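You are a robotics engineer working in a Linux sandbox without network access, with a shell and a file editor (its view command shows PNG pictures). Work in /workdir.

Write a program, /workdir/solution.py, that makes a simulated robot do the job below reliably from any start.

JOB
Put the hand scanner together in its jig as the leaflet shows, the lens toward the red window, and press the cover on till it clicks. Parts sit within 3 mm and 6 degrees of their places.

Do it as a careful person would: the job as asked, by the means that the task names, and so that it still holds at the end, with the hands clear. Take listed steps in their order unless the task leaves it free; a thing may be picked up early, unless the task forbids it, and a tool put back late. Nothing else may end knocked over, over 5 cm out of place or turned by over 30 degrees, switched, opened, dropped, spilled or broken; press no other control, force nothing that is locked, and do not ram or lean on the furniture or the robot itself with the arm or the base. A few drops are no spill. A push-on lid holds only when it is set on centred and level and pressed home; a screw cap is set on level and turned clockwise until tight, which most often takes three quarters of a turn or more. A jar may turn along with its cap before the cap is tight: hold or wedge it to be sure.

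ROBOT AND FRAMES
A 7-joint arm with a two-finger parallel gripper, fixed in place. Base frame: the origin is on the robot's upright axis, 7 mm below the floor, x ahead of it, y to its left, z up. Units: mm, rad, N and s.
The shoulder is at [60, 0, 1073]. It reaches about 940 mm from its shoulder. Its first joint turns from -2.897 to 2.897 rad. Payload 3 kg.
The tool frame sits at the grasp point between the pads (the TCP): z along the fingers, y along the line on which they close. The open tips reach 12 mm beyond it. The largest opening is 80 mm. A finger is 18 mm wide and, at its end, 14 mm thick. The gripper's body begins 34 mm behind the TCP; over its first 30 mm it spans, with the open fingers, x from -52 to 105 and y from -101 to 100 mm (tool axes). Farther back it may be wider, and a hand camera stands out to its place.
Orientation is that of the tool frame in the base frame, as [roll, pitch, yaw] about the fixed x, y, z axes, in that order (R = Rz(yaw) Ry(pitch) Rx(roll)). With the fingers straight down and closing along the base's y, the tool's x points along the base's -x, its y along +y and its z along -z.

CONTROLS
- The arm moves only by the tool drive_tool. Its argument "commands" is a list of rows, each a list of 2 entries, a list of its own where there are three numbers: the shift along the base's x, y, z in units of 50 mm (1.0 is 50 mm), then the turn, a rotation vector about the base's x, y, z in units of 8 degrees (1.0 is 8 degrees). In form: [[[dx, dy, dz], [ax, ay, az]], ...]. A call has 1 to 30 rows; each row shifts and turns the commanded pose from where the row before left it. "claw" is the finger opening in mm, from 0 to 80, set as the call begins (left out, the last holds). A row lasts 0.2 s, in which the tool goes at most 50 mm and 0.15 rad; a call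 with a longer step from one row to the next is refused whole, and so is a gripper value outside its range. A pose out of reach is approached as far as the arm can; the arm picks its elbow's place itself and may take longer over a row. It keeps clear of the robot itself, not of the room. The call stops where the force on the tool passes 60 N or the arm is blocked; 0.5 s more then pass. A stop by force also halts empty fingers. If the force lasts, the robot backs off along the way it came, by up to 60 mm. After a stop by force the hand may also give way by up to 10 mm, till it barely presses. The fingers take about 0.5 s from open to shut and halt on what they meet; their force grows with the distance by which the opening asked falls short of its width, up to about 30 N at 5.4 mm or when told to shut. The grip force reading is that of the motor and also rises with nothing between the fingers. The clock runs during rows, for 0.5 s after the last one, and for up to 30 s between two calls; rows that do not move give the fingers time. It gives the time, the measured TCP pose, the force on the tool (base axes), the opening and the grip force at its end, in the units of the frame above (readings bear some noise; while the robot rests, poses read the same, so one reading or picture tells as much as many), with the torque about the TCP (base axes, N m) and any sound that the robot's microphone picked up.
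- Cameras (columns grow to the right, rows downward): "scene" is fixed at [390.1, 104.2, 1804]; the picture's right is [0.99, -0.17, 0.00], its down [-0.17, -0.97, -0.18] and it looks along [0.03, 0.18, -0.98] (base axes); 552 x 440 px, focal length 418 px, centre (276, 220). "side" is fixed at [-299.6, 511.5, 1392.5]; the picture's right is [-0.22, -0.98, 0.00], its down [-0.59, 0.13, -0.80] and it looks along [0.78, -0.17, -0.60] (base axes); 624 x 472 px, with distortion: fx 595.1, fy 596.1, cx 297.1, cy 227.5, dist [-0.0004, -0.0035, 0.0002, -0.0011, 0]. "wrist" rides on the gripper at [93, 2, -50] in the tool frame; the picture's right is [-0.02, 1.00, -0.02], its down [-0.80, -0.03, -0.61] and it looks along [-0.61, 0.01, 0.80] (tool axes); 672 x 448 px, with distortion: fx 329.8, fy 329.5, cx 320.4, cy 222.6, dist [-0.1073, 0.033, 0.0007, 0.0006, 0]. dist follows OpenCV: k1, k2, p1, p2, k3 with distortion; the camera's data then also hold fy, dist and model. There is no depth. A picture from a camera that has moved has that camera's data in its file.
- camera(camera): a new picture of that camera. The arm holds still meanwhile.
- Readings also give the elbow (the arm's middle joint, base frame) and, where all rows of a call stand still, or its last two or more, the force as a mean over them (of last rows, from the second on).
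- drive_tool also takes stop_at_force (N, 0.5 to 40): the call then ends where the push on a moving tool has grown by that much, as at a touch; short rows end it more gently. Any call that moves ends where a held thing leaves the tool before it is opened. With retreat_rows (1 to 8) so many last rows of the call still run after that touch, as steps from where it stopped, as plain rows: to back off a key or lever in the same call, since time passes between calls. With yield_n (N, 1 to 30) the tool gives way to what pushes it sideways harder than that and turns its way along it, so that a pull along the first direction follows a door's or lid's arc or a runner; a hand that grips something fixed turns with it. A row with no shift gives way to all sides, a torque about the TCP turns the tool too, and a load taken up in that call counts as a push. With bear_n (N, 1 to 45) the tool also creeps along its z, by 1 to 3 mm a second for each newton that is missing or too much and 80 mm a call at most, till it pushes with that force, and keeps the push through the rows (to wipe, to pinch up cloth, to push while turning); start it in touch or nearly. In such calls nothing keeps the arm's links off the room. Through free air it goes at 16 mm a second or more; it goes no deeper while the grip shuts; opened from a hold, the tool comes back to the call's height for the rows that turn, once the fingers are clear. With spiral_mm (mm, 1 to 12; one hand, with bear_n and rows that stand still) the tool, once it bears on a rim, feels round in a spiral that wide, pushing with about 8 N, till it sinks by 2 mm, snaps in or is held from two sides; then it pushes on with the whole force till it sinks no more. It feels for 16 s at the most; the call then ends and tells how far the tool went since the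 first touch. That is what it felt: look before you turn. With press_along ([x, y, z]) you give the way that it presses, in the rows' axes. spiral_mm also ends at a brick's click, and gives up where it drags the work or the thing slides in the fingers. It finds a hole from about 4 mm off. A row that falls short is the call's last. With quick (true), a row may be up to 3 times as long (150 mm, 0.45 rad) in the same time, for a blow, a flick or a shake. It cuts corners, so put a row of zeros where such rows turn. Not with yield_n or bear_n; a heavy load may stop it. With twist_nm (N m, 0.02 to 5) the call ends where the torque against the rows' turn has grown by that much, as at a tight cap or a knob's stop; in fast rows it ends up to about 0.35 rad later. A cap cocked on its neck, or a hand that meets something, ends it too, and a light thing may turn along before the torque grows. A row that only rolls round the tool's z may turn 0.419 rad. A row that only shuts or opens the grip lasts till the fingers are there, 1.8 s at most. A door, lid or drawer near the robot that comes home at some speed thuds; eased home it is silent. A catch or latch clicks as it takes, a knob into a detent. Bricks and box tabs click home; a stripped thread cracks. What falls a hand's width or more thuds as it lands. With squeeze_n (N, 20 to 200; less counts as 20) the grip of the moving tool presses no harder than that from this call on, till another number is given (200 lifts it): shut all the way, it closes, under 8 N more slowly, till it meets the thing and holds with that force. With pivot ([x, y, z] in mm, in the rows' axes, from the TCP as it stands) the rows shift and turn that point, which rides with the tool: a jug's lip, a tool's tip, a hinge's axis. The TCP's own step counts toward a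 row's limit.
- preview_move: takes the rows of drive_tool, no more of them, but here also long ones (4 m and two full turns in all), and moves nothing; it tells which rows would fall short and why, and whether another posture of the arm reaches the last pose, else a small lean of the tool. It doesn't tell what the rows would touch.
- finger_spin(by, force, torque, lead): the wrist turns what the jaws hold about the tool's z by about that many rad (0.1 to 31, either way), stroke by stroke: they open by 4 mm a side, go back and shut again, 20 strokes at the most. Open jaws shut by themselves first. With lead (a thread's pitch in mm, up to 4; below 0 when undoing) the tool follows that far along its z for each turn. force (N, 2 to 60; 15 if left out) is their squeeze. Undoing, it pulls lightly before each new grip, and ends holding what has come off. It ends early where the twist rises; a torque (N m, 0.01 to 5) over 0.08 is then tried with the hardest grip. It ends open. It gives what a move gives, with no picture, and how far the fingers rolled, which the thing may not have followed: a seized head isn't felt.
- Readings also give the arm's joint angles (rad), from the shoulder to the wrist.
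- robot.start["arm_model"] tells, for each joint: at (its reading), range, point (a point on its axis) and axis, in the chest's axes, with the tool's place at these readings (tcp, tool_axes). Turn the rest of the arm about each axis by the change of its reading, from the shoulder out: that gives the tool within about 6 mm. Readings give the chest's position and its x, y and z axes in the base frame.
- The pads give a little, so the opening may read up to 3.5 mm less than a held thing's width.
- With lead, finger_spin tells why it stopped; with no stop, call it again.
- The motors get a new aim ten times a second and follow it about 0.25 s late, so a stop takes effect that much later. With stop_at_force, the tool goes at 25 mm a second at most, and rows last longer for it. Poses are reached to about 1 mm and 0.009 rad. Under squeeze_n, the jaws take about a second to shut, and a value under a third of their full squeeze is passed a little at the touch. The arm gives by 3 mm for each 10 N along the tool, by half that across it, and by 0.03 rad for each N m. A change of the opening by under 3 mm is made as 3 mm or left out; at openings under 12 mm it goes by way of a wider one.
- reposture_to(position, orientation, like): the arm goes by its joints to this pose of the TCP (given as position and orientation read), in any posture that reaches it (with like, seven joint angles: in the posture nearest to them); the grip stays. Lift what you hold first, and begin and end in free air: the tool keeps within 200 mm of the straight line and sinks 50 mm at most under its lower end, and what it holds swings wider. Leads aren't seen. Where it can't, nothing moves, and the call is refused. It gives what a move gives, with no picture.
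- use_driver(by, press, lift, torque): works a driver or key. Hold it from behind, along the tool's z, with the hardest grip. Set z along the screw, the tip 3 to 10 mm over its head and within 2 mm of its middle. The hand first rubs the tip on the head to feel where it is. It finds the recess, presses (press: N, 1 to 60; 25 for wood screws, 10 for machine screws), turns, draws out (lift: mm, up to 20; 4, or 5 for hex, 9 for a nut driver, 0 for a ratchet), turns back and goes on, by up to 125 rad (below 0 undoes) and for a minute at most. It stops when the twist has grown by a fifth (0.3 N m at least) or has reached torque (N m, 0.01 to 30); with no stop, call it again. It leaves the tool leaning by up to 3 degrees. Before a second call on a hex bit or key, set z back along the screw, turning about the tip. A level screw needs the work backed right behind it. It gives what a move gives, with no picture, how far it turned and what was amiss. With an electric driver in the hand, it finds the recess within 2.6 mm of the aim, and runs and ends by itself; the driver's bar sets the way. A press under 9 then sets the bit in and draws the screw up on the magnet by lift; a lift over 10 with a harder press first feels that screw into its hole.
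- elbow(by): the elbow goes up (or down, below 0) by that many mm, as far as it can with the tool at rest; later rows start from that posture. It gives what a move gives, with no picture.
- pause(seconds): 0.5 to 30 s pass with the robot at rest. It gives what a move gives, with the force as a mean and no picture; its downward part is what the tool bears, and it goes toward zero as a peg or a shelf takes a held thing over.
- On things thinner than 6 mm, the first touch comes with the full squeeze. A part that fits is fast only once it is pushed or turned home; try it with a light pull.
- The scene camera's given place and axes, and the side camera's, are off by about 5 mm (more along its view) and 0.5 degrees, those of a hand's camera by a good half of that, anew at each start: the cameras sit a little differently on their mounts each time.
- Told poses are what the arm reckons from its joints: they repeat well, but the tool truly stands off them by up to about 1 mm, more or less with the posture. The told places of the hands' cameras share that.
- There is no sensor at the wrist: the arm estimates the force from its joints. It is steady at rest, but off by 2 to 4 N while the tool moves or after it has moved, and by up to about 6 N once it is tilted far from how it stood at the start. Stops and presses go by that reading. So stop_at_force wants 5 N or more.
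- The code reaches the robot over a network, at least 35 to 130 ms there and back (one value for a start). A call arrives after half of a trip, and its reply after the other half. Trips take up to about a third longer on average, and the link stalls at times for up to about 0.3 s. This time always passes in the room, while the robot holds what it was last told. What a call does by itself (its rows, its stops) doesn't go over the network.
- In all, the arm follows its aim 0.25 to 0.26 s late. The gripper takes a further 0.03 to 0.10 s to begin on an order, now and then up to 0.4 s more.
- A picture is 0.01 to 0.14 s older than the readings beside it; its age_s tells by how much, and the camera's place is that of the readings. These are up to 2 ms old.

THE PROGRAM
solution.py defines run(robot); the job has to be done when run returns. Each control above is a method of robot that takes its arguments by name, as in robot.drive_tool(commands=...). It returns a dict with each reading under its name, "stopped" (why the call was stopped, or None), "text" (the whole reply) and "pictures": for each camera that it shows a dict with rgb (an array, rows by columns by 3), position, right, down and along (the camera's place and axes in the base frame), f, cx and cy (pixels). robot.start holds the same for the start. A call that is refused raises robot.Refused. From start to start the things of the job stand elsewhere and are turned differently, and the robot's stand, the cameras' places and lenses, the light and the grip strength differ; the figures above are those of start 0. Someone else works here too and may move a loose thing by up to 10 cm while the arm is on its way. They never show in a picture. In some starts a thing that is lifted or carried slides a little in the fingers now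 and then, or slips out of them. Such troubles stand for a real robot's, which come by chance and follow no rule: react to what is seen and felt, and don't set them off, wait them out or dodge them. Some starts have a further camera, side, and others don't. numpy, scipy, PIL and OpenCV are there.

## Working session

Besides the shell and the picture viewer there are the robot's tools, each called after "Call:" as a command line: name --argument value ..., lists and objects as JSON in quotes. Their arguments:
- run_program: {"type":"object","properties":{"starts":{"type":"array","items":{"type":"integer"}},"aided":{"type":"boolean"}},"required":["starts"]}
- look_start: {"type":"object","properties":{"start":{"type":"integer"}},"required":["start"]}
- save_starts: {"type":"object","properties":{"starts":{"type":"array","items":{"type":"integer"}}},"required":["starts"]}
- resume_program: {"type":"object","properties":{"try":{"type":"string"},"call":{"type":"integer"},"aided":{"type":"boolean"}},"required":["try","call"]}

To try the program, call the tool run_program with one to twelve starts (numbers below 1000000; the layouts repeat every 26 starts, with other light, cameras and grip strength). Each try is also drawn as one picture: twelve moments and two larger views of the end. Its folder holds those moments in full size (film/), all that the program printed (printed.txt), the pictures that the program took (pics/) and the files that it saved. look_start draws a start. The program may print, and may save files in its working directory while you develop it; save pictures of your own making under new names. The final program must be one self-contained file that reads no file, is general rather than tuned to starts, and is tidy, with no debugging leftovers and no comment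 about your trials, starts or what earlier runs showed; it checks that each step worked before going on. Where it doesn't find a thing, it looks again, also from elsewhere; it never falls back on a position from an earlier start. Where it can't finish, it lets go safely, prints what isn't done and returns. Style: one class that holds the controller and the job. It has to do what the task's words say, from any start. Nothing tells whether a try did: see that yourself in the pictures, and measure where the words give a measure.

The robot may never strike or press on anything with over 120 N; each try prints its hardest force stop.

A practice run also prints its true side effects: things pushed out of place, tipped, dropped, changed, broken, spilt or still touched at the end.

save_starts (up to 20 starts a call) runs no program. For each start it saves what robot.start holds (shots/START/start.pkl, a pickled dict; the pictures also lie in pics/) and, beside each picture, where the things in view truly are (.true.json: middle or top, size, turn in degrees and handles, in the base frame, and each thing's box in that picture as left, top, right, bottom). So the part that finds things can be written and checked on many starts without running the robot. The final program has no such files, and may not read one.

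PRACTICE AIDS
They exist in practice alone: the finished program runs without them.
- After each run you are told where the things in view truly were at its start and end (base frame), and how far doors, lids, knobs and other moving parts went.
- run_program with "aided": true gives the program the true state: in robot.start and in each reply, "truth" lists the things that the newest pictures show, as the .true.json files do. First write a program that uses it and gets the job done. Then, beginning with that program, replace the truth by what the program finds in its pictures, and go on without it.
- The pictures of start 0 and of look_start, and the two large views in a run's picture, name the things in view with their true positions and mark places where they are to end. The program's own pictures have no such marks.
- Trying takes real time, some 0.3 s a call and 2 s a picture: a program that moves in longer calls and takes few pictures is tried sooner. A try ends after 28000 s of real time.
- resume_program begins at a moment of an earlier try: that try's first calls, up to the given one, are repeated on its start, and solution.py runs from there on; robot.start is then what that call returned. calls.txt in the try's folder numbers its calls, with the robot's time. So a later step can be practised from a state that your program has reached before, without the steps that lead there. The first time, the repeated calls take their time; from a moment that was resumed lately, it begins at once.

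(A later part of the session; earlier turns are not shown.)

```bash
cd /workdir; sed -n 430,866p src/f_job.py
```

```text
            shown = min(1, edge_length([view], shape, pose, screens) / (1 + edge_length([view], shape, before, screens)))
            colour = 0.3 * paint_share([view], shape, pose, screens) - spill([view], shape, pose)
            fits.append((match * shown + colour - 0.05 * bool(fits) - 0.4 * gap(pose, before)[1], match, pose))
            if edge_on or len(fits) == 1 and match > 0.88 * (held.match or 0.65) and gap(pose, before)[1] < 0.06:
                break
        _, match, pose = max(fits, key=lambda fit: fit[0])
        self.say('held', held.name, match, len(fits), (inverse(view.tool) @ pose - held.pose)[:3, 3], np.degrees(turn_between(held.pose, inverse(view.tool) @ pose)))  # DEV
        self.show(view, held.name, pose)  # DEV
        if match < max(0.33 + 0.07 * (held.name in SMALL), 0.6 * held.match):
            held.rough = True
            raise RuntimeError(f'the {held.name} does not lie in the fingers as it should')
        held.pose, held.match = inverse(view.tool) @ pose, held.match or match

    # ----------------------------------------------------------------------------- planning

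    def seats(self, name):
        """The poses in which a part is home: two if it is the same either way round."""
        x, y, z, yaw, _ = SEATS[name]
        seat = self.jig if name == 'shell' else self.seats('shell')[0]
        if name != 'shell' and 'shell' in self.poses and gap(seat, self.poses['shell'])[0] < 30:
            seat = self.poses['shell']
        seat = seat @ planar(*self.size * np.array([x, y, z]), yaw)
        return [seat, seat @ planar(yaw=PI)] if name in ('window', 'battery') else [seat]

    def seated(self, name, above=0.0):
        """Whether a part is in its seat, or up to so far above it."""
        if name not in self.poses:
            return False
        middle, pose = self.shapes[name].middle, self.poses[name]
        seat = min(self.seats(name), key=lambda seat: gap(seat, pose)[1])
        miss = carry(pose, middle) - carry(seat, middle)
        miss[2] -= np.clip(miss[2], 0, above)
        return np.linalg.norm(miss / (2.5, 2.5, 3)) < 1 and gap(seat, pose)[1] < math.radians((5 if name in SMALL else 1.5) + above / 3)

    def riders(self, name):
        """The parts that sit in this one."""
        return [other for other in SMALL if name == 'shell' and self.seated(other)]

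    def crowding(self, tool, openings, things):
        """The cost of bringing the hand to a pose among these things, and the best of the openings."""
        room = math.inf
        for limb, thing in itertools.product(self.limbs(tool), things):
            room = min(room, clearance(limb, thing, 10))
            if room < 1:
                return math.inf, None
        solid = [thing for thing in things if all(thing is not self.fixtures[side] for side in ('left', 'right'))]
        best = (math.inf, None)
        for rank, opening in enumerate(openings):
            least = min(clearance(finger, thing, 3) for finger in self.fingers(tool, opening) for thing in solid)
            if least < 0.6:
                break
            best = min(best, (0.7 * (3 - least) ** 2 + 0.7 * (len(openings) - 1 - rank) ** 2, opening))
        return best[0] + (10 - room) / 5, best[1]

    def closes_freely(self, name, grip, tool):
        """Whether the fingers meet nothing else as they push a part into line."""
        swept = [finger for opening in np.arange(grip.width + 2, grip.span, 12) for finger in self.fingers(tool, opening)]
        swept.append((self.shapes[name], raised(tool @ inverse(grip.hold), 3)))
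        return all(clearance(a, b, 3) > 0.5 for a in swept for b in self.things(name, 'left', 'right'))

    def transfers(self, name, grips, start, goal, count=1, bare=False):
        """The best plans for taking a part from pose to pose; with bare, only the bench counts at the goal."""
        def ease(grip, lean):
            take = start @ grip.approach
            failures = sum(distance < 15 and angle < 0.3 for distance, angle in (gap(take, tool) for tool in self.failed))
            return grip.cost + 4 * lean @ lean + 3 * failures + self.strain(take) + (0 if bare else self.strain(goal @ grip.hold))

        shape, things, plans = self.shapes[name], self.things(name), []
        drops = np.arange(self.size * SEATS[name][4] - 1.5, 0, -1) if name == 'window' and not bare else [0]
        leans = np.arccos(np.clip([-grip.hold[:3, 2] for grip in grips] @ np.c_[start[2, :3], goal[2, :3]], -1, 1))
        costs = [(ease(grip, lean), grip) for grip, lean in zip(grips, leans) if max(lean) < 1.25]
        for cost, grip in sorted(costs, key=lambda pair: pair[0]):
            if cost >= (plans[count - 1].cost if len(plans) >= count else 40):
                break
            take = start @ grip.approach
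            if min(clearance(finger, (shape, start)) for finger in self.fingers(take, grip.span + 4)) < 0.6:
                continue
            taking, opening = self.crowding(take, np.minimum(grip.span + np.array([6, 11, 18]), 80), things)
            if taking == math.inf or grip.rough and not self.closes_freely(name, grip, take):
                continue
            for drop in drops:
                putting = self.crowding(raised(goal, drop) @ grip.hold, [max(grip.width + 5, 12)],
                                        [self.fixtures['bench']] if bare else things)[0]
                if putting == math.inf:
                    break
                plans.append(Record(cost=cost + taking + putting + drop / 4, grip=grip, opening=opening,
                                    start=start, goal=goal, drop=drop))
            plans.sort(key=lambda plan: plan.cost)
        return plans[:count]

    def plan_home(self, name, start):
        """The best plan for taking a part straight to its seat."""
        return cheapest(plan for seat in self.seats(name) for plan in self.transfers(name, self.grips[name], start, seat))

    def free_spots(self, name, pose):
        """Level places for a part with the most room about them, those near a pose first."""
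        crowd = [(self.shapes['shell'], self.seats('shell')[0]), *self.screens(name)]
        taken = KDTree(np.vstack([carry(pose, shape.points)[::2, :2] for shape, pose in crowd]))
        places = lattice(np.arange(-330, 331, 15), np.arange(self.bench[0, 1] + 55, 60, 15), [0])
        spots = carry(self.jig, places)
        free = np.minimum(taken.query(spots[:, :2])[0], places[:, 1] - self.bench[0, 1])
        score = (np.minimum(free, self.shapes[name].radius + 35) - np.linalg.norm(spots - pose[:3, 3], axis=1) / 40
                 - np.maximum(np.linalg.norm((spots - self.shoulder)[:, :2], axis=1) - 700, 0))
        chosen = []
        for spot in spots[np.argsort(-score)]:
            if len(chosen) < 8 and all(math.dist(spot, other) > 28 for other in chosen):
                chosen.append(spot)
        return chosen

    def plan_place(self, name, rest, plans, onward):
        """The best of the plans, with a goal in the open where the part rests in the given way.
        onward tells what it costs to go on from a goal."""
        def cost_at(goal, plan):
            tool = goal @ plan.grip.hold
            cost = plan.cost + self.strain(tool)
            return cost + (cost < math.inf and self.crowding(tool, [min(plan.grip.width + 8, 80)], things)[0])

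        shape, things, best = self.shapes[name], self.things(name), NO_PLAN
        crowd = [(self.shapes['shell'], self.seats('shell')[0]), *self.screens(name)]
        for spot in self.free_spots(name, plans[0].start) if plans else ():
            for yaw in yaw_of(self.jig) + SEATS[name][3] - yaw_of(rest) + np.arange(12) * PI / 6:
                goal, after = (standing(shape, way, *spot[:2], self.floor(spot), yaw) for way in (plans[0].goal, rest))
                if min(clearance((shape, raised(after, 3)), thing) for thing in crowd) > 2.5:
                    plan = cheapest(Record(**{**vars(plan), 'cost': cost_at(goal, plan), 'goal': goal}) for plan in plans)
                    if plan.cost < best.cost:
                        plan.cost += onward(after)
                    best = cheapest([best, plan])
            if best is not NO_PLAN:
                break
        return best

    def plan_aside(self, name):
        """A plan for setting a part down in the open: upright if that can be, else half way to upright,
        else as it lies."""
        def turnings(start, rest, count=1):
            goal = standing(shape, short_of(shape, rest, start), *self.jig[:3, 3], 0)
            return self.transfers(name, self.grips[name], start, goal, count, True)

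        def onward(rests):
            return lambda goal: (self.plan_home(name, goal) if tilt_of(goal) < 0.5 else
                                 cheapest(plan for rest in rests for plan in turnings(goal, rest))).cost

        def stages():
            yield UPRIGHT, turnings(start, UPRIGHT, 25), onward([])
            halves = [(rest, turnings(start, rest, 25), onward([UPRIGHT])) for rest in HALF_WAY[name] if tilt_of(start) > 0.5]
            yield from sorted(halves, key=lambda stage: cheapest(stage[1]).cost)
            rest = max(RESTS[name] + HALF_WAY[name], key=lambda rest: rest[2, :3] @ start[2, :3])
            grips, goal = rough_grips(shape, self.grips[name], start), standing(shape, rest, *self.jig[:3, 3], 0)
            yield rest, self.transfers(name, grips, start, goal, 25, True), onward([UPRIGHT, *HALF_WAY[name]])

        shape, start = self.shapes[name], self.poses[name]
        plans = (self.plan_place(name, *stage) for stage in stages())
        return next((plan for plan in plans if plan is not NO_PLAN), NO_PLAN)

    def plan_drag(self, name):
        """The easiest pose with the shut fingertips on a part's top, between its middle and its near corner."""
        shape, pose, things, plans, best = self.shapes[name], self.poses[name], self.things(name), [], NO_PLAN
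        corners = carry(pose, shape.corners)
        near = min(corners[corners[:, 2] > corners[:, 2].max() - 1], key=lambda corner: math.dist(corner, self.shoulder))
        middle = np.r_[carry(pose, shape.middle)[:2], near[2]]
        outward = planar(yaw=math.atan2(*(middle - self.shoulder)[1::-1]))
        for aside, ahead, yaw in lattice(np.linspace(-0.6, 0.6, 19), np.linspace(0, 0.9, 19), np.arange(36) * PI / 18):
            tool = outward @ twist(turn=(aside, -ahead, 0)) @ planar(yaw=yaw) @ DOWN
            tips = carry(tool, level(rectangle(0, 0, 16, 24), TIP))
            lowest = tips[tips[:, 2] < tips[:, 2].min() + 0.5].mean(0)
            for share in (0, 0.3, 0.45, 0.6):
                placed = nudged(tool, middle + share * (near - middle) - lowest)
                plans.append(Record(cost=self.strain(placed) + math.hypot(aside, ahead) + 3 * share, tool=placed))
        for plan in sorted(plans, key=lambda plan: plan.cost):
            if plan.cost < best.cost:
                best = cheapest([best, changed(plan, cost=plan.cost + self.crowding(plan.tool, [0], things)[0])])
        return best

    def in_the_way(self, name):
        """The loose parts that lie where this one has to go."""
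        return [other for other in self.poses if other != name and not self.seated(other) and any(
            clearance((self.shapes[name], raised(self.seats(name)[0], height)), (self.shapes[other], self.poses[other])) < 4
            for height in (0, 20))]

    # ----------------------------------------------------------------------------- handling

    def pick(self, name, plan):
        """Looks at the part on the way down to it, grips it and lifts it."""
        grip, views = plan.grip, []
        if name == 'window':
            facing = wrap(2 * (yaw_of(inverse(self.jig) @ self.poses[name]) - PI / 2)) / 2
            views.append(self.look_at(self.poses[name][:3, 3], 210, facing / 2, 0.75))
            self.refit(name, views)
        for height in (110, 50):
            above = raised(self.poses[name] @ grip.approach, height)
            self.travel(above, claw=80 if self.room_at(above, 80) > 5 else float(plan.opening))
            views.append(self.snap())
            self.refit(name, views)
        known = dict(self.poses)
        self.take_stock(views[-2:])
        if any(self.poses.get(other) is not known.get(other) for other in ORDER):
            raise RuntimeError(f'something near the {name} has been moved')
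        tool = self.poses[name] @ grip.approach
        self.move(nudged(tool, 30 * self.way_up(tool)), claw=float(plan.opening), settle=2)
        if self.move(tool, 5, stop_at_force=6, settle=2):
            self.failed.append(tool)
            raise RuntimeError(f'the hand met something on its way to the {name}')
        if grip.shallow and not self.sink(7, 6):
            raise RuntimeError(f'the fingers did not get down beside the {name}')
        self.refit(name, [*views, self.snap()])
        blocked = self.set_claw(0)
        self.say('grip', self.opening, grip.width, self.reply['gripper_force'], self.reply['contact_force'])  # DEV
        if blocked or not max(1, grip.width - 4.5) < self.opening < grip.span + 2.5:
            self.failed.append(tool)
            self.set_claw(plan.opening)
            self.forget(name)
            raise RuntimeError(f'the fingers did not close on the {name}')
        for rider in self.riders(name):
            del self.poses[rider]
        pose = inverse(self.tool) @ self.poses.pop(name)
        self.held = Record(name=name, pose=inverse(grip.hold) if grip.rough else pose, rough=grip.rough, match=0.0,
                           width=max(grip.width, self.opening))
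        if self.rise():
            raise RuntimeError(f'the {name} did not come up')
        self.refit_held(self.snap())

    def let_go(self):
        """Opens just enough and goes straight up."""
        self.set_claw(max(self.held.width + 5, 12))
        held, self.held = self.held, None
        self.poses[held.name] = self.tool @ held.pose
        self.rise()
        if held.rough:
            self.forget(held.name)

    def lower(self, goal, depth, beyond=6):
        """Takes the held part gently down onto a pose, trimming its course till it is within depth
        of it. Gives how far above that pose it came to rest."""
        self.centre(raised(goal, depth + 3), self.held.pose)
        self.say('aimed', (inverse(goal) @ self.tool @ self.held.pose)[:3, 3], np.degrees(turn_between(goal, self.tool @ self.held.pose)))  # DEV
        self.sink(self.height_over(goal) + beyond, 6)
        self.say('lowered', (inverse(goal) @ self.tool @ self.held.pose)[:3, 3], bool(self.reply['stopped']), self.reply['contact_force'])  # DEV
        return self.height_over(goal)

    def height_over(self, goal):
        return (self.tool @ self.held.pose - goal)[2, 3]

    def drag(self, name):
        """Draws a part that can't be gripped toward the bench's front, with the fingertips on its top."""
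        def blocked(distance):
            pose = nudged(self.poses[name], distance * way + (0, 0, 3))
            return (distance > 120 or carry(inverse(self.jig) @ pose, shape.middle)[1] < self.bench[0, 1] + 60
                    or any(clearance((shape, pose), thing) < 2 for thing in self.screens(name))
                    or self.crowding(nudged(plan.tool, distance * way), [0], self.things(name))[0] == math.inf)

        shape, plan, way = self.shapes[name], self.plan_drag(name), -self.jig[:3, 1]
        distance = plan is not NO_PLAN and next(filter(blocked, itertools.count(5, 5))) - 5
        if distance < 20:
            self.forget(name)
            raise RuntimeError(f'there is no way to take the {name} as it lies')
        self.say('drag', name, plan.cost, distance, math.degrees(tilt_of(plan.tool @ DOWN)), self.strain(plan.tool))  # DEV
        self.travel(raised(plan.tool, 20), claw=0)
        self.sink(32, 6)
        self.say('touch', self.tool[2, 3] - plan.tool[2, 3], self.reply['contact_force'])  # DEV
        self.forget(name)
        if abs(self.tool[2, 3] - plan.tool[2, 3]) > 8:
            raise RuntimeError(f'the fingertips did not come down on the {name}')
        self.shift((0, 0, (self.told - self.aim)[2, 3] - 2.5), settle=2)
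        self.shift(distance * way, 3)
        self.say('dragged', self.tool[2, 3] - plan.tool[2, 3], self.reply['contact_force'])  # DEV
        self.lost[name] = nudged(self.lost[name], distance * way / 2)
        self.shift((0, 0, 50), 10)
        self.search(name)

    def set_aside(self, name):
        """Moves a part into the open, where it is easier to take."""
        plan = self.plan_aside(name)
        if plan is NO_PLAN:
            self.drag(name)
            return
        self.say('aside', name, plan.cost, (inverse(self.jig) @ plan.goal)[:3, 3], plan.grip.width, plan.grip.rough, math.degrees(tilt_of(self.poses[name] @ plan.grip.hold @ DOWN)), math.degrees(tilt_of(plan.goal)))  # DEV
        self.pick(name, plan)
        self.travel(raised(plan.goal, 12) @ inverse(self.held.pose))
        self.refit_held(self.snap())
        self.lower(plan.goal, 0)
        self.held.rough = True
        self.let_go()
        self.search(name)

    def insert(self, name, plan):
        """Takes the held part to its seat, lets it in and looks whether it sits."""
        depth, views = self.size * SEATS[name][4], []
        way = np.argmin([gap(seat, plan.goal)[1] for seat in self.seats(name)])
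        for height in (depth + 27, depth + 9):
            self.travel(raised(self.seats(name)[way], height) @ inverse(self.held.pose))
            views.append(self.snap())
            self.refit_held(views[-1])
            views[-1].screens.append((self.shapes[name], self.tool @ self.held.pose))
            if name != 'shell':
                self.refit('shell', views, SITTING)
        for miss in ((0, 0), (0.7, 0), (-0.7, 0), (0, 0.7), (0, -0.7), (1.4, 0), (-1.4, 0)):
            goal = nudged(self.seats(name)[way], self.tool[:3, :2] @ miss + (0, 0, plan.drop))
            height = self.lower(goal, depth - plan.drop, 0 if plan.drop else 6)
            if not plan.drop and 1.5 < height < (depth + 1 if name == 'battery' else depth - 3):
                force = 32 if name == 'battery' and tilt_of(self.tool @ DOWN) < 0.1 else 16
                self.sink(height + force / 2 + 3, force)
                self.say('pushed', (inverse(goal) @ self.tool @ self.held.pose)[:3, 3], self.reply['contact_force'])  # DEV
            self.refit_held(self.snap())
            if self.height_over(goal) < (depth - 3 if name in PUSH_FITS else 2):
                break
        else:
            raise RuntimeError(f'the {name} does not go in')
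        self.let_go()
        self.poses[name] = raised(self.poses[name], -plan.drop)
        self.inspect(name)

    def inspect(self, name):
        point = carry(self.poses[name], self.shapes[name].middle)
        views = [self.look_at(point, 185 if name in SMALL else 215, heading, 0.6) for heading in (-0.5, 0.9)]
        self.refit(name, views, fresh=2)
        self.say('sits', name, [(inverse(seat) @ self.poses[name])[:3, 3] for seat in self.seats(name)[:1]], math.degrees(min(gap(seat, self.poses[name])[1] for seat in self.seats(name))), self.seated(name), self.off(name, self.poses[name]))  # DEV

    def right_window(self):
        """Pinches the window upright in its slot, by the corner that stands clear of the module."""
        seat = self.seats('window')[0]
        side = carry(inverse(seat) @ self.poses['module'], self.shapes['module'].corners)[:, 1].min()
        tabs = carry(inverse(seat) @ self.poses['shell'], self.shapes['shell'].corners)[:, 2].max()
        above = seat @ planar(0, side - 10.3, tabs + TIP + 20, PI / 2) @ DOWN
        self.travel(above, claw=32)
        self.centre(above)
        if self.sink(18, 6):
            raise RuntimeError('the hand met something beside the window')
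        self.set_claw(0)
        self.say('pinched', self.opening, self.reply['contact_force'])  # DEV
        self.set_claw(14)
        self.shift((0, 0, 25), 8)
        self.inspect('window')

    def press(self, name):
        """Pushes a part home with the fingertips, harder and harder, till it clicks or the push is firm."""
        for spot in PUSH_FITS[name]:
            if not self.touch(carry(self.poses[name], self.size * np.array(spot))):
                self.forget(name)
                raise RuntimeError(f'the {name} is not there to be pressed')
            for _ in range(20):
                if self.force < (15 if self.clicked else 50):
                    self.shift((0, 0, -2), 1, settle=1)
            self.say('pressed', self.tool[2, 3] - TIP - carry(self.seats(name)[0], self.size * np.array(spot))[2], self.reply['contact_force'], self.clicked)  # DEV
            self.shift((0, 0, 20 + (self.told - self.aim)[2, 3]), 8)
            if self.clicked:
                break
        self.pressed.add(name)
        self.inspect(name)

    # --------------------------------------------------------------------------- step by step

    def done(self, name):
        if name == 'cover':
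            return name in self.pressed and self.clicked
        return name in self.pressed and self.seated(name, 2) if name in PUSH_FITS else self.seated(name)

    def ready_for_cover(self):
        """Looks whether all parts still sit before the cover hides them."""
        middle = carry(self.jig, self.size * np.array([10, 30, 30]))
        views = [self.look_at(middle, 220, heading, tilt) for heading, tilt in ((-0.6, 0.5), (0.9, 0.5))]
        self.refit('shell', views, SITTING, 3)
        for name in SMALL:
            self.refit(name, views, fresh=3)
        return all(map(self.done, ORDER[:-1]))

    def advance(self, name):
        """Brings a part one step nearer to being done."""
        self.search(name)
        if name not in self.poses:
            self.tries[name] += 4
            raise RuntimeError(f'the {name} is nowhere to be seen')
        if (name == 'battery' or name == 'cover' and name not in self.pressed) and self.seated(name, SEATS[name][4]):
            self.press(name)
            return
        if name == 'window' and gap(self.poses[name], self.seats(name)[0])[0] < 4:
            self.right_window()
            return
        if name == 'cover' and not self.seated(name, SEATS[name][4]) and not self.ready_for_cover():
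            return
        self.pressed.discard(name)
        self.clicked = False
        for other in self.in_the_way(name)[:1]:
            self.set_aside(other)
            return
        plan = self.plan_home(name, self.poses[name])
        if plan is NO_PLAN or name == 'cover' and self.seated(name, SEATS[name][4]):
            self.set_aside(name)
            return
        self.say('PLAN', name, plan.cost, plan.grip.width, plan.opening, plan.drop, plan.grip.hold[:3, 3], math.degrees(tilt_of(plan.grip.hold @ DOWN)), math.degrees(yaw_of(inverse(self.jig) @ plan.goal @ plan.grip.hold @ DOWN)))  # DEV
        self.pick(name, plan)
        self.insert(name, plan)

    def back_off(self):
        """Takes the hand up, and sets down in the open what it still holds."""
        if not self.held:
            self.shift((0, 0, max(0, self.jig[2, 3] + 100 - self.aim[2, 3])), 10)
            return
        self.rise()
        self.shift((0, 0, 10 * self.held.rough))
        pose, grip = self.tool @ self.held.pose, Record(hold=inverse(self.held.pose), width=self.held.width)
        plan = self.plan_place(self.held.name, pose, [Record(cost=0, grip=grip, start=pose, goal=pose)], lambda goal: gap(goal, pose)[1])
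        if plan is not NO_PLAN:
            self.travel(raised(plan.goal, 25) @ grip.hold)
        self.put_down()

    def put_down(self):
        """Sets down what the hand holds right where it is."""
        if self.held:
            self.sink(self.tool[2, 3] - self.jig[2, 3], 6)
            self.held.rough = True
            self.let_go()
            self.shift((0, 0, 40))

    def attempt(self, step, *arguments):
        """Runs a step. Gives whether it worked."""
        try:
            step(*arguments)
            return True
        except (RuntimeError, ValueError, cv2.error, self.robot.Refused) as trouble:
            print(f'Trouble: {trouble}.')
            self.say('TROUBLE', trouble)  # DEV
            return False

    def work(self):
        if any(self.attempt(self.survey) for _ in range(3)):
            while not all(map(self.done, ORDER)) and max(self.tries.values()) < 16:
                name = next(name for name in ORDER if not self.done(name))
                self.tries[name] += 1
                if not self.attempt(self.advance, name) and not self.attempt(self.back_off):
                    self.attempt(self.put_down)
        missing = [name for name in ORDER if not self.done(name)]
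        print(f'Not done: {", ".join(missing)} not in place.' if missing else
              'Done: the scanner is together.' if self.clicked else 'Not done: the cover did not click.')


def run(robot):
    Assembler(robot).work()
```

Call:
run_program --starts '[38,39,40,41,42,43,44,45,46,47,48,49]' --aided true

```text
start 38: the program ran to its end; ended at 580 s after 278 calls; force stops 0; side effects: none; picture: runs/027_start38/film.png
truly, at the start (base frame, mm): lower scanner shell middle [311.0, 560.0, 756.0], turned -29.0 degrees; silver scan module middle [203.0, 735.0, 758.0], turned 0.0 degrees; blue battery pack middle [289.0, 808.0, 759.0], turned 140.0 degrees; red scanner window middle [581.0, 200.0, 763.0], turned 53.0 degrees; green circuit board middle [763.0, 205.0, 749.0], turned -85.0 degrees; teal scanner trigger middle [580.0, 118.0, 753.0], turned 156.0 degrees; scanner cover middle [528.0, 325.0, 752.0], turned -53.0 degrees; scanner leaflet middle [581.0, 558.0, 893.0], turned -48.0 degrees
truly, at the end (base frame, mm): lower scanner shell middle [434.0, 455.0, 763.0], turned -48.0 degrees; silver scan module middle [495.0, 473.0, 769.0], turned -48.0 degrees; blue battery pack middle [381.0, 453.0, 770.0], turned -61.0 degrees; red scanner window middle [514.0, 453.0, 770.0], turned -47.0 degrees; green circuit board middle [465.0, 506.0, 776.0], turned -48.0 degrees; teal scanner trigger middle [436.0, 465.0, 771.0], turned -60.0 degrees; scanner cover middle [434.0, 455.0, 784.0], turned -48.0 degrees; scanner leaflet middle [581.0, 558.0, 893.0], turned -48.0 degrees; light switch rocker middle [781.0, 433.0, 1194.0], turned to 7.0 degrees (shut -7.0, open 7.0)
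truly, parts that move: brown order box inner wall turns from 90 (shut) to 0 (open) degrees: -0 at the start, -0 to -0 on the way, -0 at the end; light switch rocker turns from -7 (shut) to 7 (open) degrees: 7 at the start, 7 to 7 on the way, 7 at the end; brown order box wall top turns from 90 (shut) to 0 (open) degrees: -0 at the start, -0 to -0 on the way, -0 at the end; brown order box front wall turns from 90 (shut) to 0 (open) degrees: -0 at the start, -0 to -0 on the way, -0 at the end; brown order box left front ear turns from 90 (shut) to 0 (open) degrees: -0 at the start, -0 to -0 on the way, -0 at the end; brown order box right front ear turns from 90 (shut) to 0 (open) degrees: -0 at the start, -0 to -0 on the way, -0 at the end
Trouble: the battery slipped out of the fingers.
Trouble: the battery slipped out of the fingers.
Done: the scanner is together.

start 39: the program ran to its end; ended at 708 s after 327 calls; force stops 0; side effects: none; picture: runs/027_start39/film.png
truly, at the start (base frame, mm): lower scanner shell middle [237.0, 621.0, 751.0], turned -24.0 degrees; silver scan module middle [656.0, 481.0, 753.0], turned 40.0 degrees; blue battery pack middle [116.0, 728.0, 754.0], turned -95.0 degrees; red scanner window middle [623.0, 383.0, 758.0], turned 47.0 degrees; green circuit board middle [787.0, 450.0, 744.0], turned -53.0 degrees; teal scanner trigger middle [152.0, 827.0, 748.0], turned 6.0 degrees; scanner cover middle [514.0, 451.0, 748.0], turned -52.0 degrees
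truly, at the end (base frame, mm): lower scanner shell middle [387.0, 564.0, 759.0], turned -30.0 degrees; silver scan module middle [439.0, 600.0, 764.0], turned -30.0 degrees; blue battery pack middle [337.0, 547.0, 765.0], turned -44.0 degrees; red scanner window middle [462.0, 586.0, 765.0], turned 149.0 degrees; green circuit board middle [400.0, 621.0, 771.0], turned -30.0 degrees; teal scanner trigger middle [385.0, 574.0, 766.0], turned -43.0 degrees; scanner cover middle [387.0, 564.0, 779.0], turned -30.0 degrees; scanner leaflet middle [475.0, 718.0, 883.0], turned -28.0 degrees
truly, parts that move: brown order box inner wall turns from 90 (shut) to 0 (open) degrees: -0 at the start, -0 to -0 on the way, -0 at the end; brown order box wall top turns from 90 (shut) to 0 (open) degrees: -0 at the start, -0 to -0 on the way, -0 at the end; brown order box front wall turns from 90 (shut) to 0 (open) degrees: -0 at the start, -0 to -0 on the way, -0 at the end; light switch rocker turns from -7 (shut) to 7 (open) degrees: 7 at the start, 7 to 7 on the way, 7 at the end; brown order box left front ear turns from 90 (shut) to 0 (open) degrees: -0 at the start, -0 to -0 on the way, -0 at the end; brown order box left side turns from 90 (shut) to 0 (open) degrees: 0 at the start, 0 to 0 on the way, 0 at the end
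Trouble: the module is not where it was.
Done: the scanner is together.

start 40: the program ran to its end; ended at 530 s after 242 calls; force stops 0; side effects: none; picture: runs/027_start40/film.png
truly, at the start (base frame, mm): lower scanner shell middle [341.0, 498.0, 751.0], turned 20.0 degrees; silver scan module middle [230.0, 649.0, 754.0], turned 20.0 degrees; blue battery pack middle [749.0, 193.0, 754.0], turned -92.0 degrees; red scanner window middle [561.0, 90.0, 759.0], turned 33.0 degrees; green circuit board middle [775.0, 90.0, 744.0], turned -75.0 degrees; teal scanner trigger middle [441.0, 679.0, 749.0], turned 79.0 degrees; scanner cover middle [538.0, 203.0, 748.0], turned -46.0 degrees; scanner leaflet middle [613.0, 451.0, 886.0], turned -59.0 degrees
truly, at the end (base frame, mm): lower scanner shell middle [455.0, 376.0, 759.0], turned -59.0 degrees; silver scan module middle [517.0, 381.0, 764.0], turned -59.0 degrees; blue battery pack middle [405.0, 385.0, 765.0], turned 107.0 degrees; red scanner window middle [531.0, 360.0, 765.0], turned -59.0 degrees; green circuit board middle [494.0, 419.0, 771.0], turned -58.0 degrees; teal scanner trigger middle [458.0, 385.0, 766.0], turned -74.0 degrees; scanner cover middle [455.0, 376.0, 779.0], turned -59.0 degrees; scanner leaflet middle [613.0, 451.0, 886.0], turned -59.0 degrees
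truly, parts that move: brown order box inner wall turns from 90 (shut) to 0 (open) degrees: -0 at the start, -0 to -0 on the way, -0 at the end; brown order box wall top turns from 90 (shut) to 0 (open) degrees: -0 at the start, -0 to -0 on the way, -0 at the end; brown order box front wall turns from 90 (shut) to 0 (open) degrees: -0 at the start, -0 to -0 on the way, -0 at the end; brown order box left front ear turns from 90 (shut) to 0 (open) degrees: -0 at the start, -0 to -0 on the way, -0 at the end; light switch rocker turns from -7 (shut) to 7 (open) degrees: 7 at the start, 7 to 7 on the way, 7 at the end; brown order box right front ear turns from 90 (shut) to 0 (open) degrees: -0 at the start, -0 to -0 on the way, -0 at the end; brown order box left side turns from 90 (shut) to 0 (open) degrees: 0 at the start, 0 to 0 on the way, 0 at the end
Done: the scanner is together.

start 41: the program ran to its end; ended at 939 s after 209 calls; force stops 0; side effects: none; picture: runs/027_start41/film.png
truly, at the start (base frame, mm): lower scanner shell middle [350.0, 451.0, 747.0], turned -64.0 degrees; silver scan module middle [242.0, 538.0, 749.0], turned -107.0 degrees; blue battery pack middle [298.0, 633.0, 750.0], turned -96.0 degrees; red scanner window middle [636.0, 72.0, 754.0], turned 56.0 degrees; green circuit board middle [772.0, 168.0, 740.0], turned 83.0 degrees; teal scanner trigger middle [682.0, 160.0, 744.0], turned 21.0 degrees; scanner cover middle [576.0, 243.0, 744.0], turned 164.0 degrees; button tin middle [632.0, -169.0, 743.0], turned -46.0 degrees; shoelace pack middle [743.0, -59.0, 743.0], turned 90.0 degrees
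truly, at the end (base frame, mm): lower scanner shell middle [483.0, 352.0, 754.0], turned -49.0 degrees; silver scan module middle [542.0, 368.0, 760.0], turned -49.0 degrees; blue battery pack middle [298.0, 633.0, 750.0], turned -96.0 degrees; red scanner window middle [558.0, 348.0, 761.0], turned 130.0 degrees; green circuit board middle [772.0, 168.0, 740.0], turned 83.0 degrees; teal scanner trigger middle [682.0, 160.0, 744.0], turned 21.0 degrees; scanner cover middle [568.0, 214.0, 744.0], turned 164.0 degrees; shoelace pack middle [743.0, -59.0, 743.0], turned 90.0 degrees; scanner leaflet middle [649.0, 446.0, 870.0], turned -51.0 degrees; light switch rocker middle [830.0, 321.0, 1186.0], turned to 7.0 degrees (shut -7.0, open 7.0); button tin middle [632.0, -169.0, 743.0], turned -46.0 degrees; brown order box left front ear middle [887.0, -184.0, 734.0], turned to -0.0 degrees (shut 90.0, open 0.0); brown order box inner wall middle [755.0, -219.0, 734.0], turned to -0.0 degrees (shut 90.0, open 0.0); brown order box wall top middle [774.0, -241.0, 734.0], turned to -0.0 degrees (shut 90.0, open 0.0); brown order box front wall middle [793.0, -264.0, 734.0], turned to -0.0 degrees (shut 90.0, open 0.0)
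truly, parts that move: brown order box inner wall turns from 90 (shut) to 0 (open) degrees: -0 at the start, -0 to -0 on the way, -0 at the end; brown order box wall top turns from 90 (shut) to 0 (open) degrees: -0 at the start, -0 to -0 on the way, -0 at the end; brown order box front wall turns from 90 (shut) to 0 (open) degrees: -0 at the start, -0 to -0 on the way, -0 at the end; brown order box left front ear turns from 90 (shut) to 0 (open) degrees: -0 at the start, -0 to -0 on the way, -0 at the end; brown order box right front ear turns from 90 (shut) to 0 (open) degrees: -0 at the start, -0 to -0 on the way, -0 at the end; light switch rocker turns from -7 (shut) to 7 (open) degrees: 7 at the start, 7 to 7 on the way, 7 at the end; brown order box left side turns from 90 (shut) to 0 (open) degrees: 0 at the start, 0 to 0 on the way, 0 at the end
Trouble: the fingertips did not come down on the board.
Trouble: there is no way to take the board as it lies.
Trouble: there is no way to take the board as it lies.
Trouble: there is no way to take the board as it lies.
Trouble: there is no way to take the board as it lies.
Trouble: there is no way to take the board as it lies.
Trouble: there is no way to take the board as it lies.
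Trouble: there is no way to take the board as it lies.
Trouble: there is no way to take the board as it lies.
Trouble: there is no way to take the board as it lies.
Trouble: there is no way to take the board as it lies.
Trouble: there is no way to take the board as it lies.
Trouble: there is no way to take the board as it lies.
Trouble: there is no way to take the board as it lies.
Trouble: there is no way to take the board as it lies.
Trouble: there is no way to take the board as it lies.
Not done: board, battery, trigger, cover not in place.

start 42: the program ran to its end; ended at 603 s after 273 calls; force stops 0; side effects: none; picture: runs/027_start42/film.png
truly, at the start (base frame, mm): lower scanner shell middle [15.0, 498.0, 750.0], turned -86.0 degrees; silver scan module middle [174.0, 404.0, 752.0], turned -177.0 degrees; blue battery pack middle [66.0, 767.0, 753.0], turned -125.0 degrees; red scanner window middle [503.0, 146.0, 757.0], turned 42.0 degrees; green circuit board middle [598.0, 353.0, 743.0], turned -28.0 degrees; teal scanner trigger middle [341.0, 233.0, 747.0], turned -151.0 degrees; scanner cover middle [453.0, 282.0, 747.0], turned 45.0 degrees; light switch rocker middle [642.0, 426.0, 1188.0], turned to 7.0 degrees (shut -7.0, open 7.0); scanner leaflet middle [404.0, 524.0, 877.0], turned -36.0 degrees
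truly, at the end (base frame, mm): lower scanner shell middle [298.0, 375.0, 757.0], turned -36.0 degrees; silver scan module middle [352.0, 405.0, 763.0], turned -36.0 degrees; blue battery pack middle [248.0, 363.0, 763.0], turned -49.0 degrees; red scanner window middle [373.0, 390.0, 764.0], turned -36.0 degrees; green circuit board middle [315.0, 430.0, 769.0], turned -35.0 degrees; teal scanner trigger middle [297.0, 385.0, 765.0], turned -50.0 degrees; scanner cover middle [297.0, 375.0, 777.0], turned -36.0 degrees; scanner leaflet middle [406.0, 525.0, 877.0], turned -35.0 degrees
truly, parts that move: light switch rocker turns from -7 (shut) to 7 (open) degrees: 7 at the start, 7 to 7 on the way, 7 at the end; brown order box front wall turns from 90 (shut) to 0 (open) degrees: -0 at the start, -0 to -0 on the way, -0 at the end; brown order box inner wall turns from 90 (shut) to 0 (open) degrees: -0 at the start, -0 to -0 on the way, -0 at the end; brown order box wall top turns from 90 (shut) to 0 (open) degrees: -0 at the start, -0 to -0 on the way, -0 at the end; brown order box left front ear turns from 90 (shut) to 0 (open) degrees: -0 at the start, -0 to -0 on the way, -0 at the end
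Trouble: the module is not where it was.
Done: the scanner is together.

start 43: the program ran to its end; ended at 749 s after 348 calls; force stops 0; side effects: none; picture: runs/027_start43/film.png
truly, at the start (base frame, mm): lower scanner shell middle [713.0, 301.0, 756.0], turned 132.0 degrees; silver scan module middle [435.0, 720.0, 758.0], turned 88.0 degrees; blue battery pack middle [390.0, 681.0, 759.0], turned 62.0 degrees; red scanner window middle [761.0, 147.0, 763.0], turned 59.0 degrees; green circuit board middle [820.0, 163.0, 749.0], turned 140.0 degrees; teal scanner trigger middle [660.0, 416.0, 761.0], turned 116.0 degrees; scanner cover middle [464.0, 543.0, 753.0], turned -136.0 degrees
truly, at the end (base frame, mm): lower scanner shell middle [615.0, 411.0, 763.0], turned -49.0 degrees; silver scan module middle [674.0, 427.0, 769.0], turned -49.0 degrees; blue battery pack middle [565.0, 410.0, 769.0], turned 118.0 degrees; red scanner window middle [691.0, 408.0, 770.0], turned 131.0 degrees; green circuit board middle [645.0, 459.0, 775.0], turned -49.0 degrees; teal scanner trigger middle [617.0, 420.0, 770.0], turned -63.0 degrees; scanner cover middle [615.0, 411.0, 783.0], turned -49.0 degrees; scanner leaflet middle [699.0, 579.0, 881.0], turned -50.0 degrees
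truly, parts that move: brown order box inner wall turns from 90 (shut) to 0 (open) degrees: -0 at the start, -0 to -0 on the way, -0 at the end; brown order box left front ear turns from 90 (shut) to 0 (open) degrees: -0 at the start, -0 to -0 on the way, -0 at the end; light switch rocker turns from -7 (shut) to 7 (open) degrees: 7 at the start, 7 to 7 on the way, 7 at the end; brown order box wall top turns from 90 (shut) to 0 (open) degrees: -0 at the start, -0 to -0 on the way, -0 at the end; brown order box front wall turns from 90 (shut) to 0 (open) degrees: -0 at the start, -0 to -0 on the way, -0 at the end; brown order box right front ear turns from 90 (shut) to 0 (open) degrees: -0 at the start, -0 to -0 on the way, -0 at the end
Trouble: the cover slipped out of the fingers.
Done: the scanner is together.

start 44: the program ran to its end; ended at 481 s after 239 calls; force stops 0; side effects: none; picture: runs/027_start44/film.png
truly, at the start (base frame, mm): lower scanner shell middle [438.0, 617.0, 765.0], turned -34.0 degrees; silver scan module middle [354.0, 740.0, 768.0], turned -53.0 degrees; blue battery pack middle [236.0, 750.0, 769.0], turned 40.0 degrees; red scanner window middle [679.0, 256.0, 774.0], turned 23.0 degrees; green circuit board middle [822.0, 374.0, 758.0], turned -90.0 degrees; teal scanner trigger middle [633.0, 224.0, 765.0], turned 73.0 degrees; scanner cover middle [589.0, 399.0, 762.0], turned 163.0 degrees
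truly, at the end (base frame, mm): lower scanner shell middle [539.0, 512.0, 774.0], turned -54.0 degrees; silver scan module middle [607.0, 524.0, 780.0], turned -54.0 degrees; blue battery pack middle [483.0, 516.0, 780.0], turned 112.0 degrees; red scanner window middle [625.0, 501.0, 781.0], turned 126.0 degrees; green circuit board middle [578.0, 564.0, 787.0], turned -54.0 degrees; teal scanner trigger middle [542.0, 522.0, 782.0], turned -68.0 degrees; scanner cover middle [539.0, 512.0, 796.0], turned -54.0 degrees; scanner leaflet middle [692.0, 616.0, 887.0], turned -53.0 degrees
truly, parts that move: brown order box inner wall turns from 90 (shut) to 0 (open) degrees: -0 at the start, -0 to -0 on the way, -0 at the end; brown order box wall top turns from 90 (shut) to 0 (open) degrees: -0 at the start, -0 to -0 on the way, -0 at the end; brown order box front wall turns from 90 (shut) to 0 (open) degrees: -0 at the start, -0 to -0 on the way, -0 at the end; brown order box left front ear turns from 90 (shut) to 0 (open) degrees: -0 at the start, -0 to -0 on the way, -0 at the end; brown order box right front ear turns from 90 (shut) to 0 (open) degrees: -0 at the start, -0 to -0 on the way, -0 at the end
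Done: the scanner is together.

start 45: the program ran to its end; ended at 732 s after 291 calls; force stops 0; side effects: none; picture: runs/027_start45/film.png
truly, at the start (base frame, mm): lower scanner shell middle [466.0, 280.0, 756.0], turned 134.0 degrees; silver scan module middle [293.0, 806.0, 759.0], turned 69.0 degrees; blue battery pack middle [130.0, 710.0, 759.0], turned -170.0 degrees; red scanner window middle [473.0, 133.0, 764.0], turned 35.0 degrees; green circuit board middle [711.0, 139.0, 748.0], turned 87.0 degrees; teal scanner trigger middle [638.0, 207.0, 753.0], turned 117.0 degrees; scanner cover middle [299.0, 543.0, 752.0], turned 119.0 degrees; scanner leaflet middle [511.0, 554.0, 885.0], turned -58.0 degrees
truly, at the end (base frame, mm): lower scanner shell middle [379.0, 415.0, 764.0], turned -60.0 degrees; silver scan module middle [447.0, 421.0, 770.0], turned -59.0 degrees; blue battery pack middle [323.0, 425.0, 771.0], turned -73.0 degrees; red scanner window middle [462.0, 396.0, 771.0], turned -60.0 degrees; green circuit board middle [422.0, 462.0, 778.0], turned -58.0 degrees; teal scanner trigger middle [383.0, 425.0, 772.0], turned -74.0 degrees; scanner cover middle [379.0, 415.0, 786.0], turned -60.0 degrees; scanner leaflet middle [511.0, 554.0, 885.0], turned -58.0 degrees
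truly, parts that move: brown order box inner wall turns from 90 (shut) to 0 (open) degrees: -0 at the start, -0 to -0 on the way, -0 at the end; brown order box wall top turns from 90 (shut) to 0 (open) degrees: -0 at the start, -0 to -0 on the way, -0 at the end; brown order box front wall turns from 90 (shut) to 0 (open) degrees: -0 at the start, -0 to -0 on the way, -0 at the end; light switch rocker turns from -7 (shut) to 7 (open) degrees: 7 at the start, 7 to 7 on the way, 7 at the end; brown order box left front ear turns from 90 (shut) to 0 (open) degrees: -0 at the start, -0 to -0 on the way, -0 at the end; brown order box right front ear turns from 90 (shut) to 0 (open) degrees: -0 at the start, -0 to -0 on the way, -0 at the end; brown order box left side turns from 90 (shut) to 0 (open) degrees: 0 at the start, 0 to 0 on the way, 0 at the end
Trouble: the shell slipped out of the fingers.
Trouble: there is no way to take the board as it lies.
Done: the scanner is together.

start 46: the program ran to its end; ended at 574 s after 281 calls; force stops 0; side effects: none; picture: runs/027_start46/film.png
truly, at the start (base frame, mm): lower scanner shell middle [439.0, 625.0, 746.0], turned -43.0 degrees; silver scan module middle [539.0, 465.0, 756.0], turned -47.0 degrees; blue battery pack middle [378.0, 715.0, 749.0], turned -148.0 degrees; red scanner window middle [742.0, 235.0, 753.0], turned 40.0 degrees; green circuit board middle [841.0, 276.0, 738.0], turned -65.0 degrees; teal scanner trigger middle [395.0, 787.0, 743.0], turned -127.0 degrees; scanner cover middle [679.0, 358.0, 742.0], turned -48.0 degrees; button tin middle [718.0, -52.0, 740.0], turned -14.0 degrees
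truly, at the end (base frame, mm): lower scanner shell middle [572.0, 482.0, 754.0], turned -44.0 degrees; silver scan module middle [633.0, 504.0, 759.0], turned -44.0 degrees; blue battery pack middle [519.0, 476.0, 760.0], turned 123.0 degrees; red scanner window middle [653.0, 485.0, 760.0], turned 137.0 degrees; green circuit board middle [599.0, 535.0, 766.0], turned -44.0 degrees; teal scanner trigger middle [573.0, 492.0, 761.0], turned -57.0 degrees; scanner cover middle [572.0, 482.0, 775.0], turned -44.0 degrees; scanner leaflet middle [712.0, 599.0, 869.0], turned -43.0 degrees; light switch rocker middle [920.0, 485.0, 1183.0], turned to 7.0 degrees (shut -7.0, open 7.0)
truly, parts that move: brown order box inner wall turns from 90 (shut) to 0 (open) degrees: -0 at the start, -0 to -0 on the way, -0 at the end; brown order box wall top turns from 90 (shut) to 0 (open) degrees: -0 at the start, -0 to -0 on the way, -0 at the end; brown order box front wall turns from 90 (shut) to 0 (open) degrees: -0 at the start, -0 to -0 on the way, -0 at the end; brown order box left front ear turns from 90 (shut) to 0 (open) degrees: -0 at the start, -0 to -0 on the way, -0 at the end; light switch rocker turns from -7 (shut) to 7 (open) degrees: 7 at the start, 7 to 7 on the way, 7 at the end; brown order box right front ear turns from 90 (shut) to 0 (open) degrees: -0 at the start, -0 to -0 on the way, -0 at the end
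Trouble: the shell slipped out of the fingers.
Done: the scanner is together.

start 47: the program ran to its end; ended at 539 s after 252 calls; force stops 0; side effects: none; picture: runs/027_start47/film.png
truly, at the start (base frame, mm): lower scanner shell middle [513.0, 336.0, 748.0], turned -42.0 degrees; silver scan module middle [465.0, 461.0, 751.0], turned 49.0 degrees; blue battery pack middle [546.0, 598.0, 751.0], turned 127.0 degrees; red scanner window middle [792.0, -33.0, 756.0], turned 36.0 degrees; green circuit board middle [843.0, -6.0, 742.0], turned 18.0 degrees; teal scanner trigger middle [923.0, -84.0, 745.0], turned -179.0 degrees; scanner cover middle [744.0, 103.0, 744.0], turned -161.0 degrees; scanner leaflet middle [784.0, 348.0, 866.0], turned -49.0 degrees
truly, at the end (base frame, mm): lower scanner shell middle [646.0, 227.0, 756.0], turned -49.0 degrees; silver scan module middle [714.0, 245.0, 763.0], turned -48.0 degrees; blue battery pack middle [588.0, 226.0, 763.0], turned -63.0 degrees; red scanner window middle [733.0, 224.0, 764.0], turned -49.0 degrees; green circuit board middle [680.0, 282.0, 770.0], turned -49.0 degrees; teal scanner trigger middle [647.0, 238.0, 765.0], turned -63.0 degrees; scanner cover middle [646.0, 227.0, 779.0], turned -49.0 degrees; scanner leaflet middle [784.0, 348.0, 866.0], turned -49.0 degrees; light switch rocker middle [993.0, 198.0, 1184.0], turned to 7.0 degrees (shut -7.0, open 7.0)
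truly, parts that move: brown order box inner wall turns from 90 (shut) to 0 (open) degrees: -0 at the start, -0 to -0 on the way, -0 at the end; brown order box wall top turns from 90 (shut) to 0 (open) degrees: -0 at the start, -0 to -0 on the way, -0 at the end; brown order box front wall turns from 90 (shut) to 0 (open) degrees: -0 at the start, -0 to -0 on the way, -0 at the end; brown order box right front ear turns from 90 (shut) to 0 (open) degrees: -0 at the start, -0 to -0 on the way, -0 at the end; brown order box left front ear turns from 90 (shut) to 0 (open) degrees: -0 at the start, -0 to -0 on the way, -0 at the end; light switch rocker turns from -7 (shut) to 7 (open) degrees: 7 at the start, 7 to 7 on the way, 7 at the end; brown order box left side turns from 90 (shut) to 0 (open) degrees: 0 at the start, 0 to 0 on the way, 0 at the end
Trouble: the shell slipped out of the fingers.
Done: the scanner is together.

start 48: the program ran to its end; ended at 599 s after 278 calls; force stops 0; side effects: none; picture: runs/027_start48/film.png
truly, at the start (base frame, mm): lower scanner shell middle [351.0, 544.0, 750.0], turned -25.0 degrees; silver scan module middle [781.0, 286.0, 753.0], turned -58.0 degrees; blue battery pack middle [388.0, 731.0, 754.0], turned -2.0 degrees; red scanner window middle [694.0, 227.0, 759.0], turned 52.0 degrees; green circuit board middle [862.0, 300.0, 743.0], turned 25.0 degrees; teal scanner trigger middle [238.0, 682.0, 747.0], turned 84.0 degrees; scanner cover middle [614.0, 338.0, 747.0], turned -164.0 degrees; scanner leaflet middle [620.0, 583.0, 881.0], turned -40.0 degrees; light switch rocker middle [850.0, 467.0, 1187.0], turned to 7.0 degrees (shut -7.0, open 7.0)
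truly, at the end (base frame, mm): lower scanner shell middle [502.0, 442.0, 759.0], turned -41.0 degrees; silver scan module middle [567.0, 471.0, 765.0], turned -41.0 degrees; blue battery pack middle [445.0, 433.0, 766.0], turned 126.0 degrees; red scanner window middle [589.0, 451.0, 766.0], turned -41.0 degrees; green circuit board middle [529.0, 503.0, 773.0], turned -41.0 degrees; teal scanner trigger middle [503.0, 453.0, 767.0], turned -55.0 degrees; scanner cover middle [502.0, 442.0, 781.0], turned -41.0 degrees; scanner leaflet middle [620.0, 583.0, 881.0], turned -40.0 degrees; light switch rocker middle [850.0, 467.0, 1187.0], turned to 7.0 degrees (shut -7.0, open 7.0)
truly, parts that move: light switch rocker turns from -7 (shut) to 7 (open) degrees: 7 at the start, 7 to 7 on the way, 7 at the end; brown order box inner wall turns from 90 (shut) to 0 (open) degrees: -0 at the start, -0 to -0 on the way, -0 at the end; brown order box wall top turns from 90 (shut) to 0 (open) degrees: -0 at the start, -0 to -0 on the way, -0 at the end; brown order box front wall turns from 90 (shut) to 0 (open) degrees: -0 at the start, -0 to -0 on the way, -0 at the end; brown order box right front ear turns from 90 (shut) to 0 (open) degrees: -0 at the start, -0 to -0 on the way, -0 at the end; brown order box left front ear turns from 90 (shut) to 0 (open) degrees: -0 at the start, -0 to -0 on the way, -0 at the end; brown order box left side turns from 90 (shut) to 0 (open) degrees: 0 at the start, 0 to 0 on the way, 0 at the end
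Trouble: the trigger is not where it was.
Done: the scanner is together.

start 49: the program ran to its end; ended at 604 s after 286 calls; force stops 0; side effects: none; picture: runs/027_start49/film.png
truly, at the start (base frame, mm): lower scanner shell middle [410.0, 696.0, 756.0], turned 30.0 degrees; silver scan module middle [235.0, 644.0, 758.0], turned -115.0 degrees; blue battery pack middle [356.0, 446.0, 759.0], turned -72.0 degrees; red scanner window middle [602.0, 85.0, 763.0], turned 28.0 degrees; green circuit board middle [759.0, 252.0, 749.0], turned 7.0 degrees; teal scanner trigger middle [616.0, 181.0, 753.0], turned 27.0 degrees; scanner cover middle [551.0, 237.0, 752.0], turned -50.0 degrees; shoelace pack middle [722.0, -96.0, 751.0], turned -4.0 degrees; button tin middle [576.0, -245.0, 751.0], turned -97.0 degrees; brown order box inner wall middle [694.0, -219.0, 743.0], turned to -0.0 degrees (shut 90.0, open 0.0)
truly, at the end (base frame, mm): lower scanner shell middle [467.0, 371.0, 763.0], turned -54.0 degrees; silver scan module middle [528.0, 382.0, 769.0], turned -54.0 degrees; blue battery pack middle [416.0, 375.0, 769.0], turned 113.0 degrees; red scanner window middle [544.0, 361.0, 769.0], turned 126.0 degrees; green circuit board middle [502.0, 417.0, 775.0], turned -54.0 degrees; teal scanner trigger middle [470.0, 380.0, 770.0], turned -67.0 degrees; scanner cover middle [467.0, 371.0, 783.0], turned -54.0 degrees; scanner leaflet middle [612.0, 464.0, 884.0], turned -54.0 degrees; light switch rocker middle [810.0, 313.0, 1194.0], turned to 7.0 degrees (shut -7.0, open 7.0)
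truly, parts that move: brown order box inner wall turns from 90 (shut) to 0 (open) degrees: -0 at the start, -0 to -0 on the way, -0 at the end; brown order box wall top turns from 90 (shut) to 0 (open) degrees: -0 at the start, -0 to -0 on the way, -0 at the end; brown order box front wall turns from 90 (shut) to 0 (open) degrees: -0 at the start, -0 to -0 on the way, -0 at the end; brown order box left front ear turns from 90 (shut) to 0 (open) degrees: -0 at the start, -0 to -0 on the way, -0 at the end; brown order box right front ear turns from 90 (shut) to 0 (open) degrees: -0 at the start, -0 to -0 on the way, -0 at the end; light switch rocker turns from -7 (shut) to 7 (open) degrees: 7 at the start, 7 to 7 on the way, 7 at the end; brown order box left side turns from 90 (shut) to 0 (open) degrees: 0 at the start, 0 to 0 on the way, 0 at the end
Done: the scanner is together.
```

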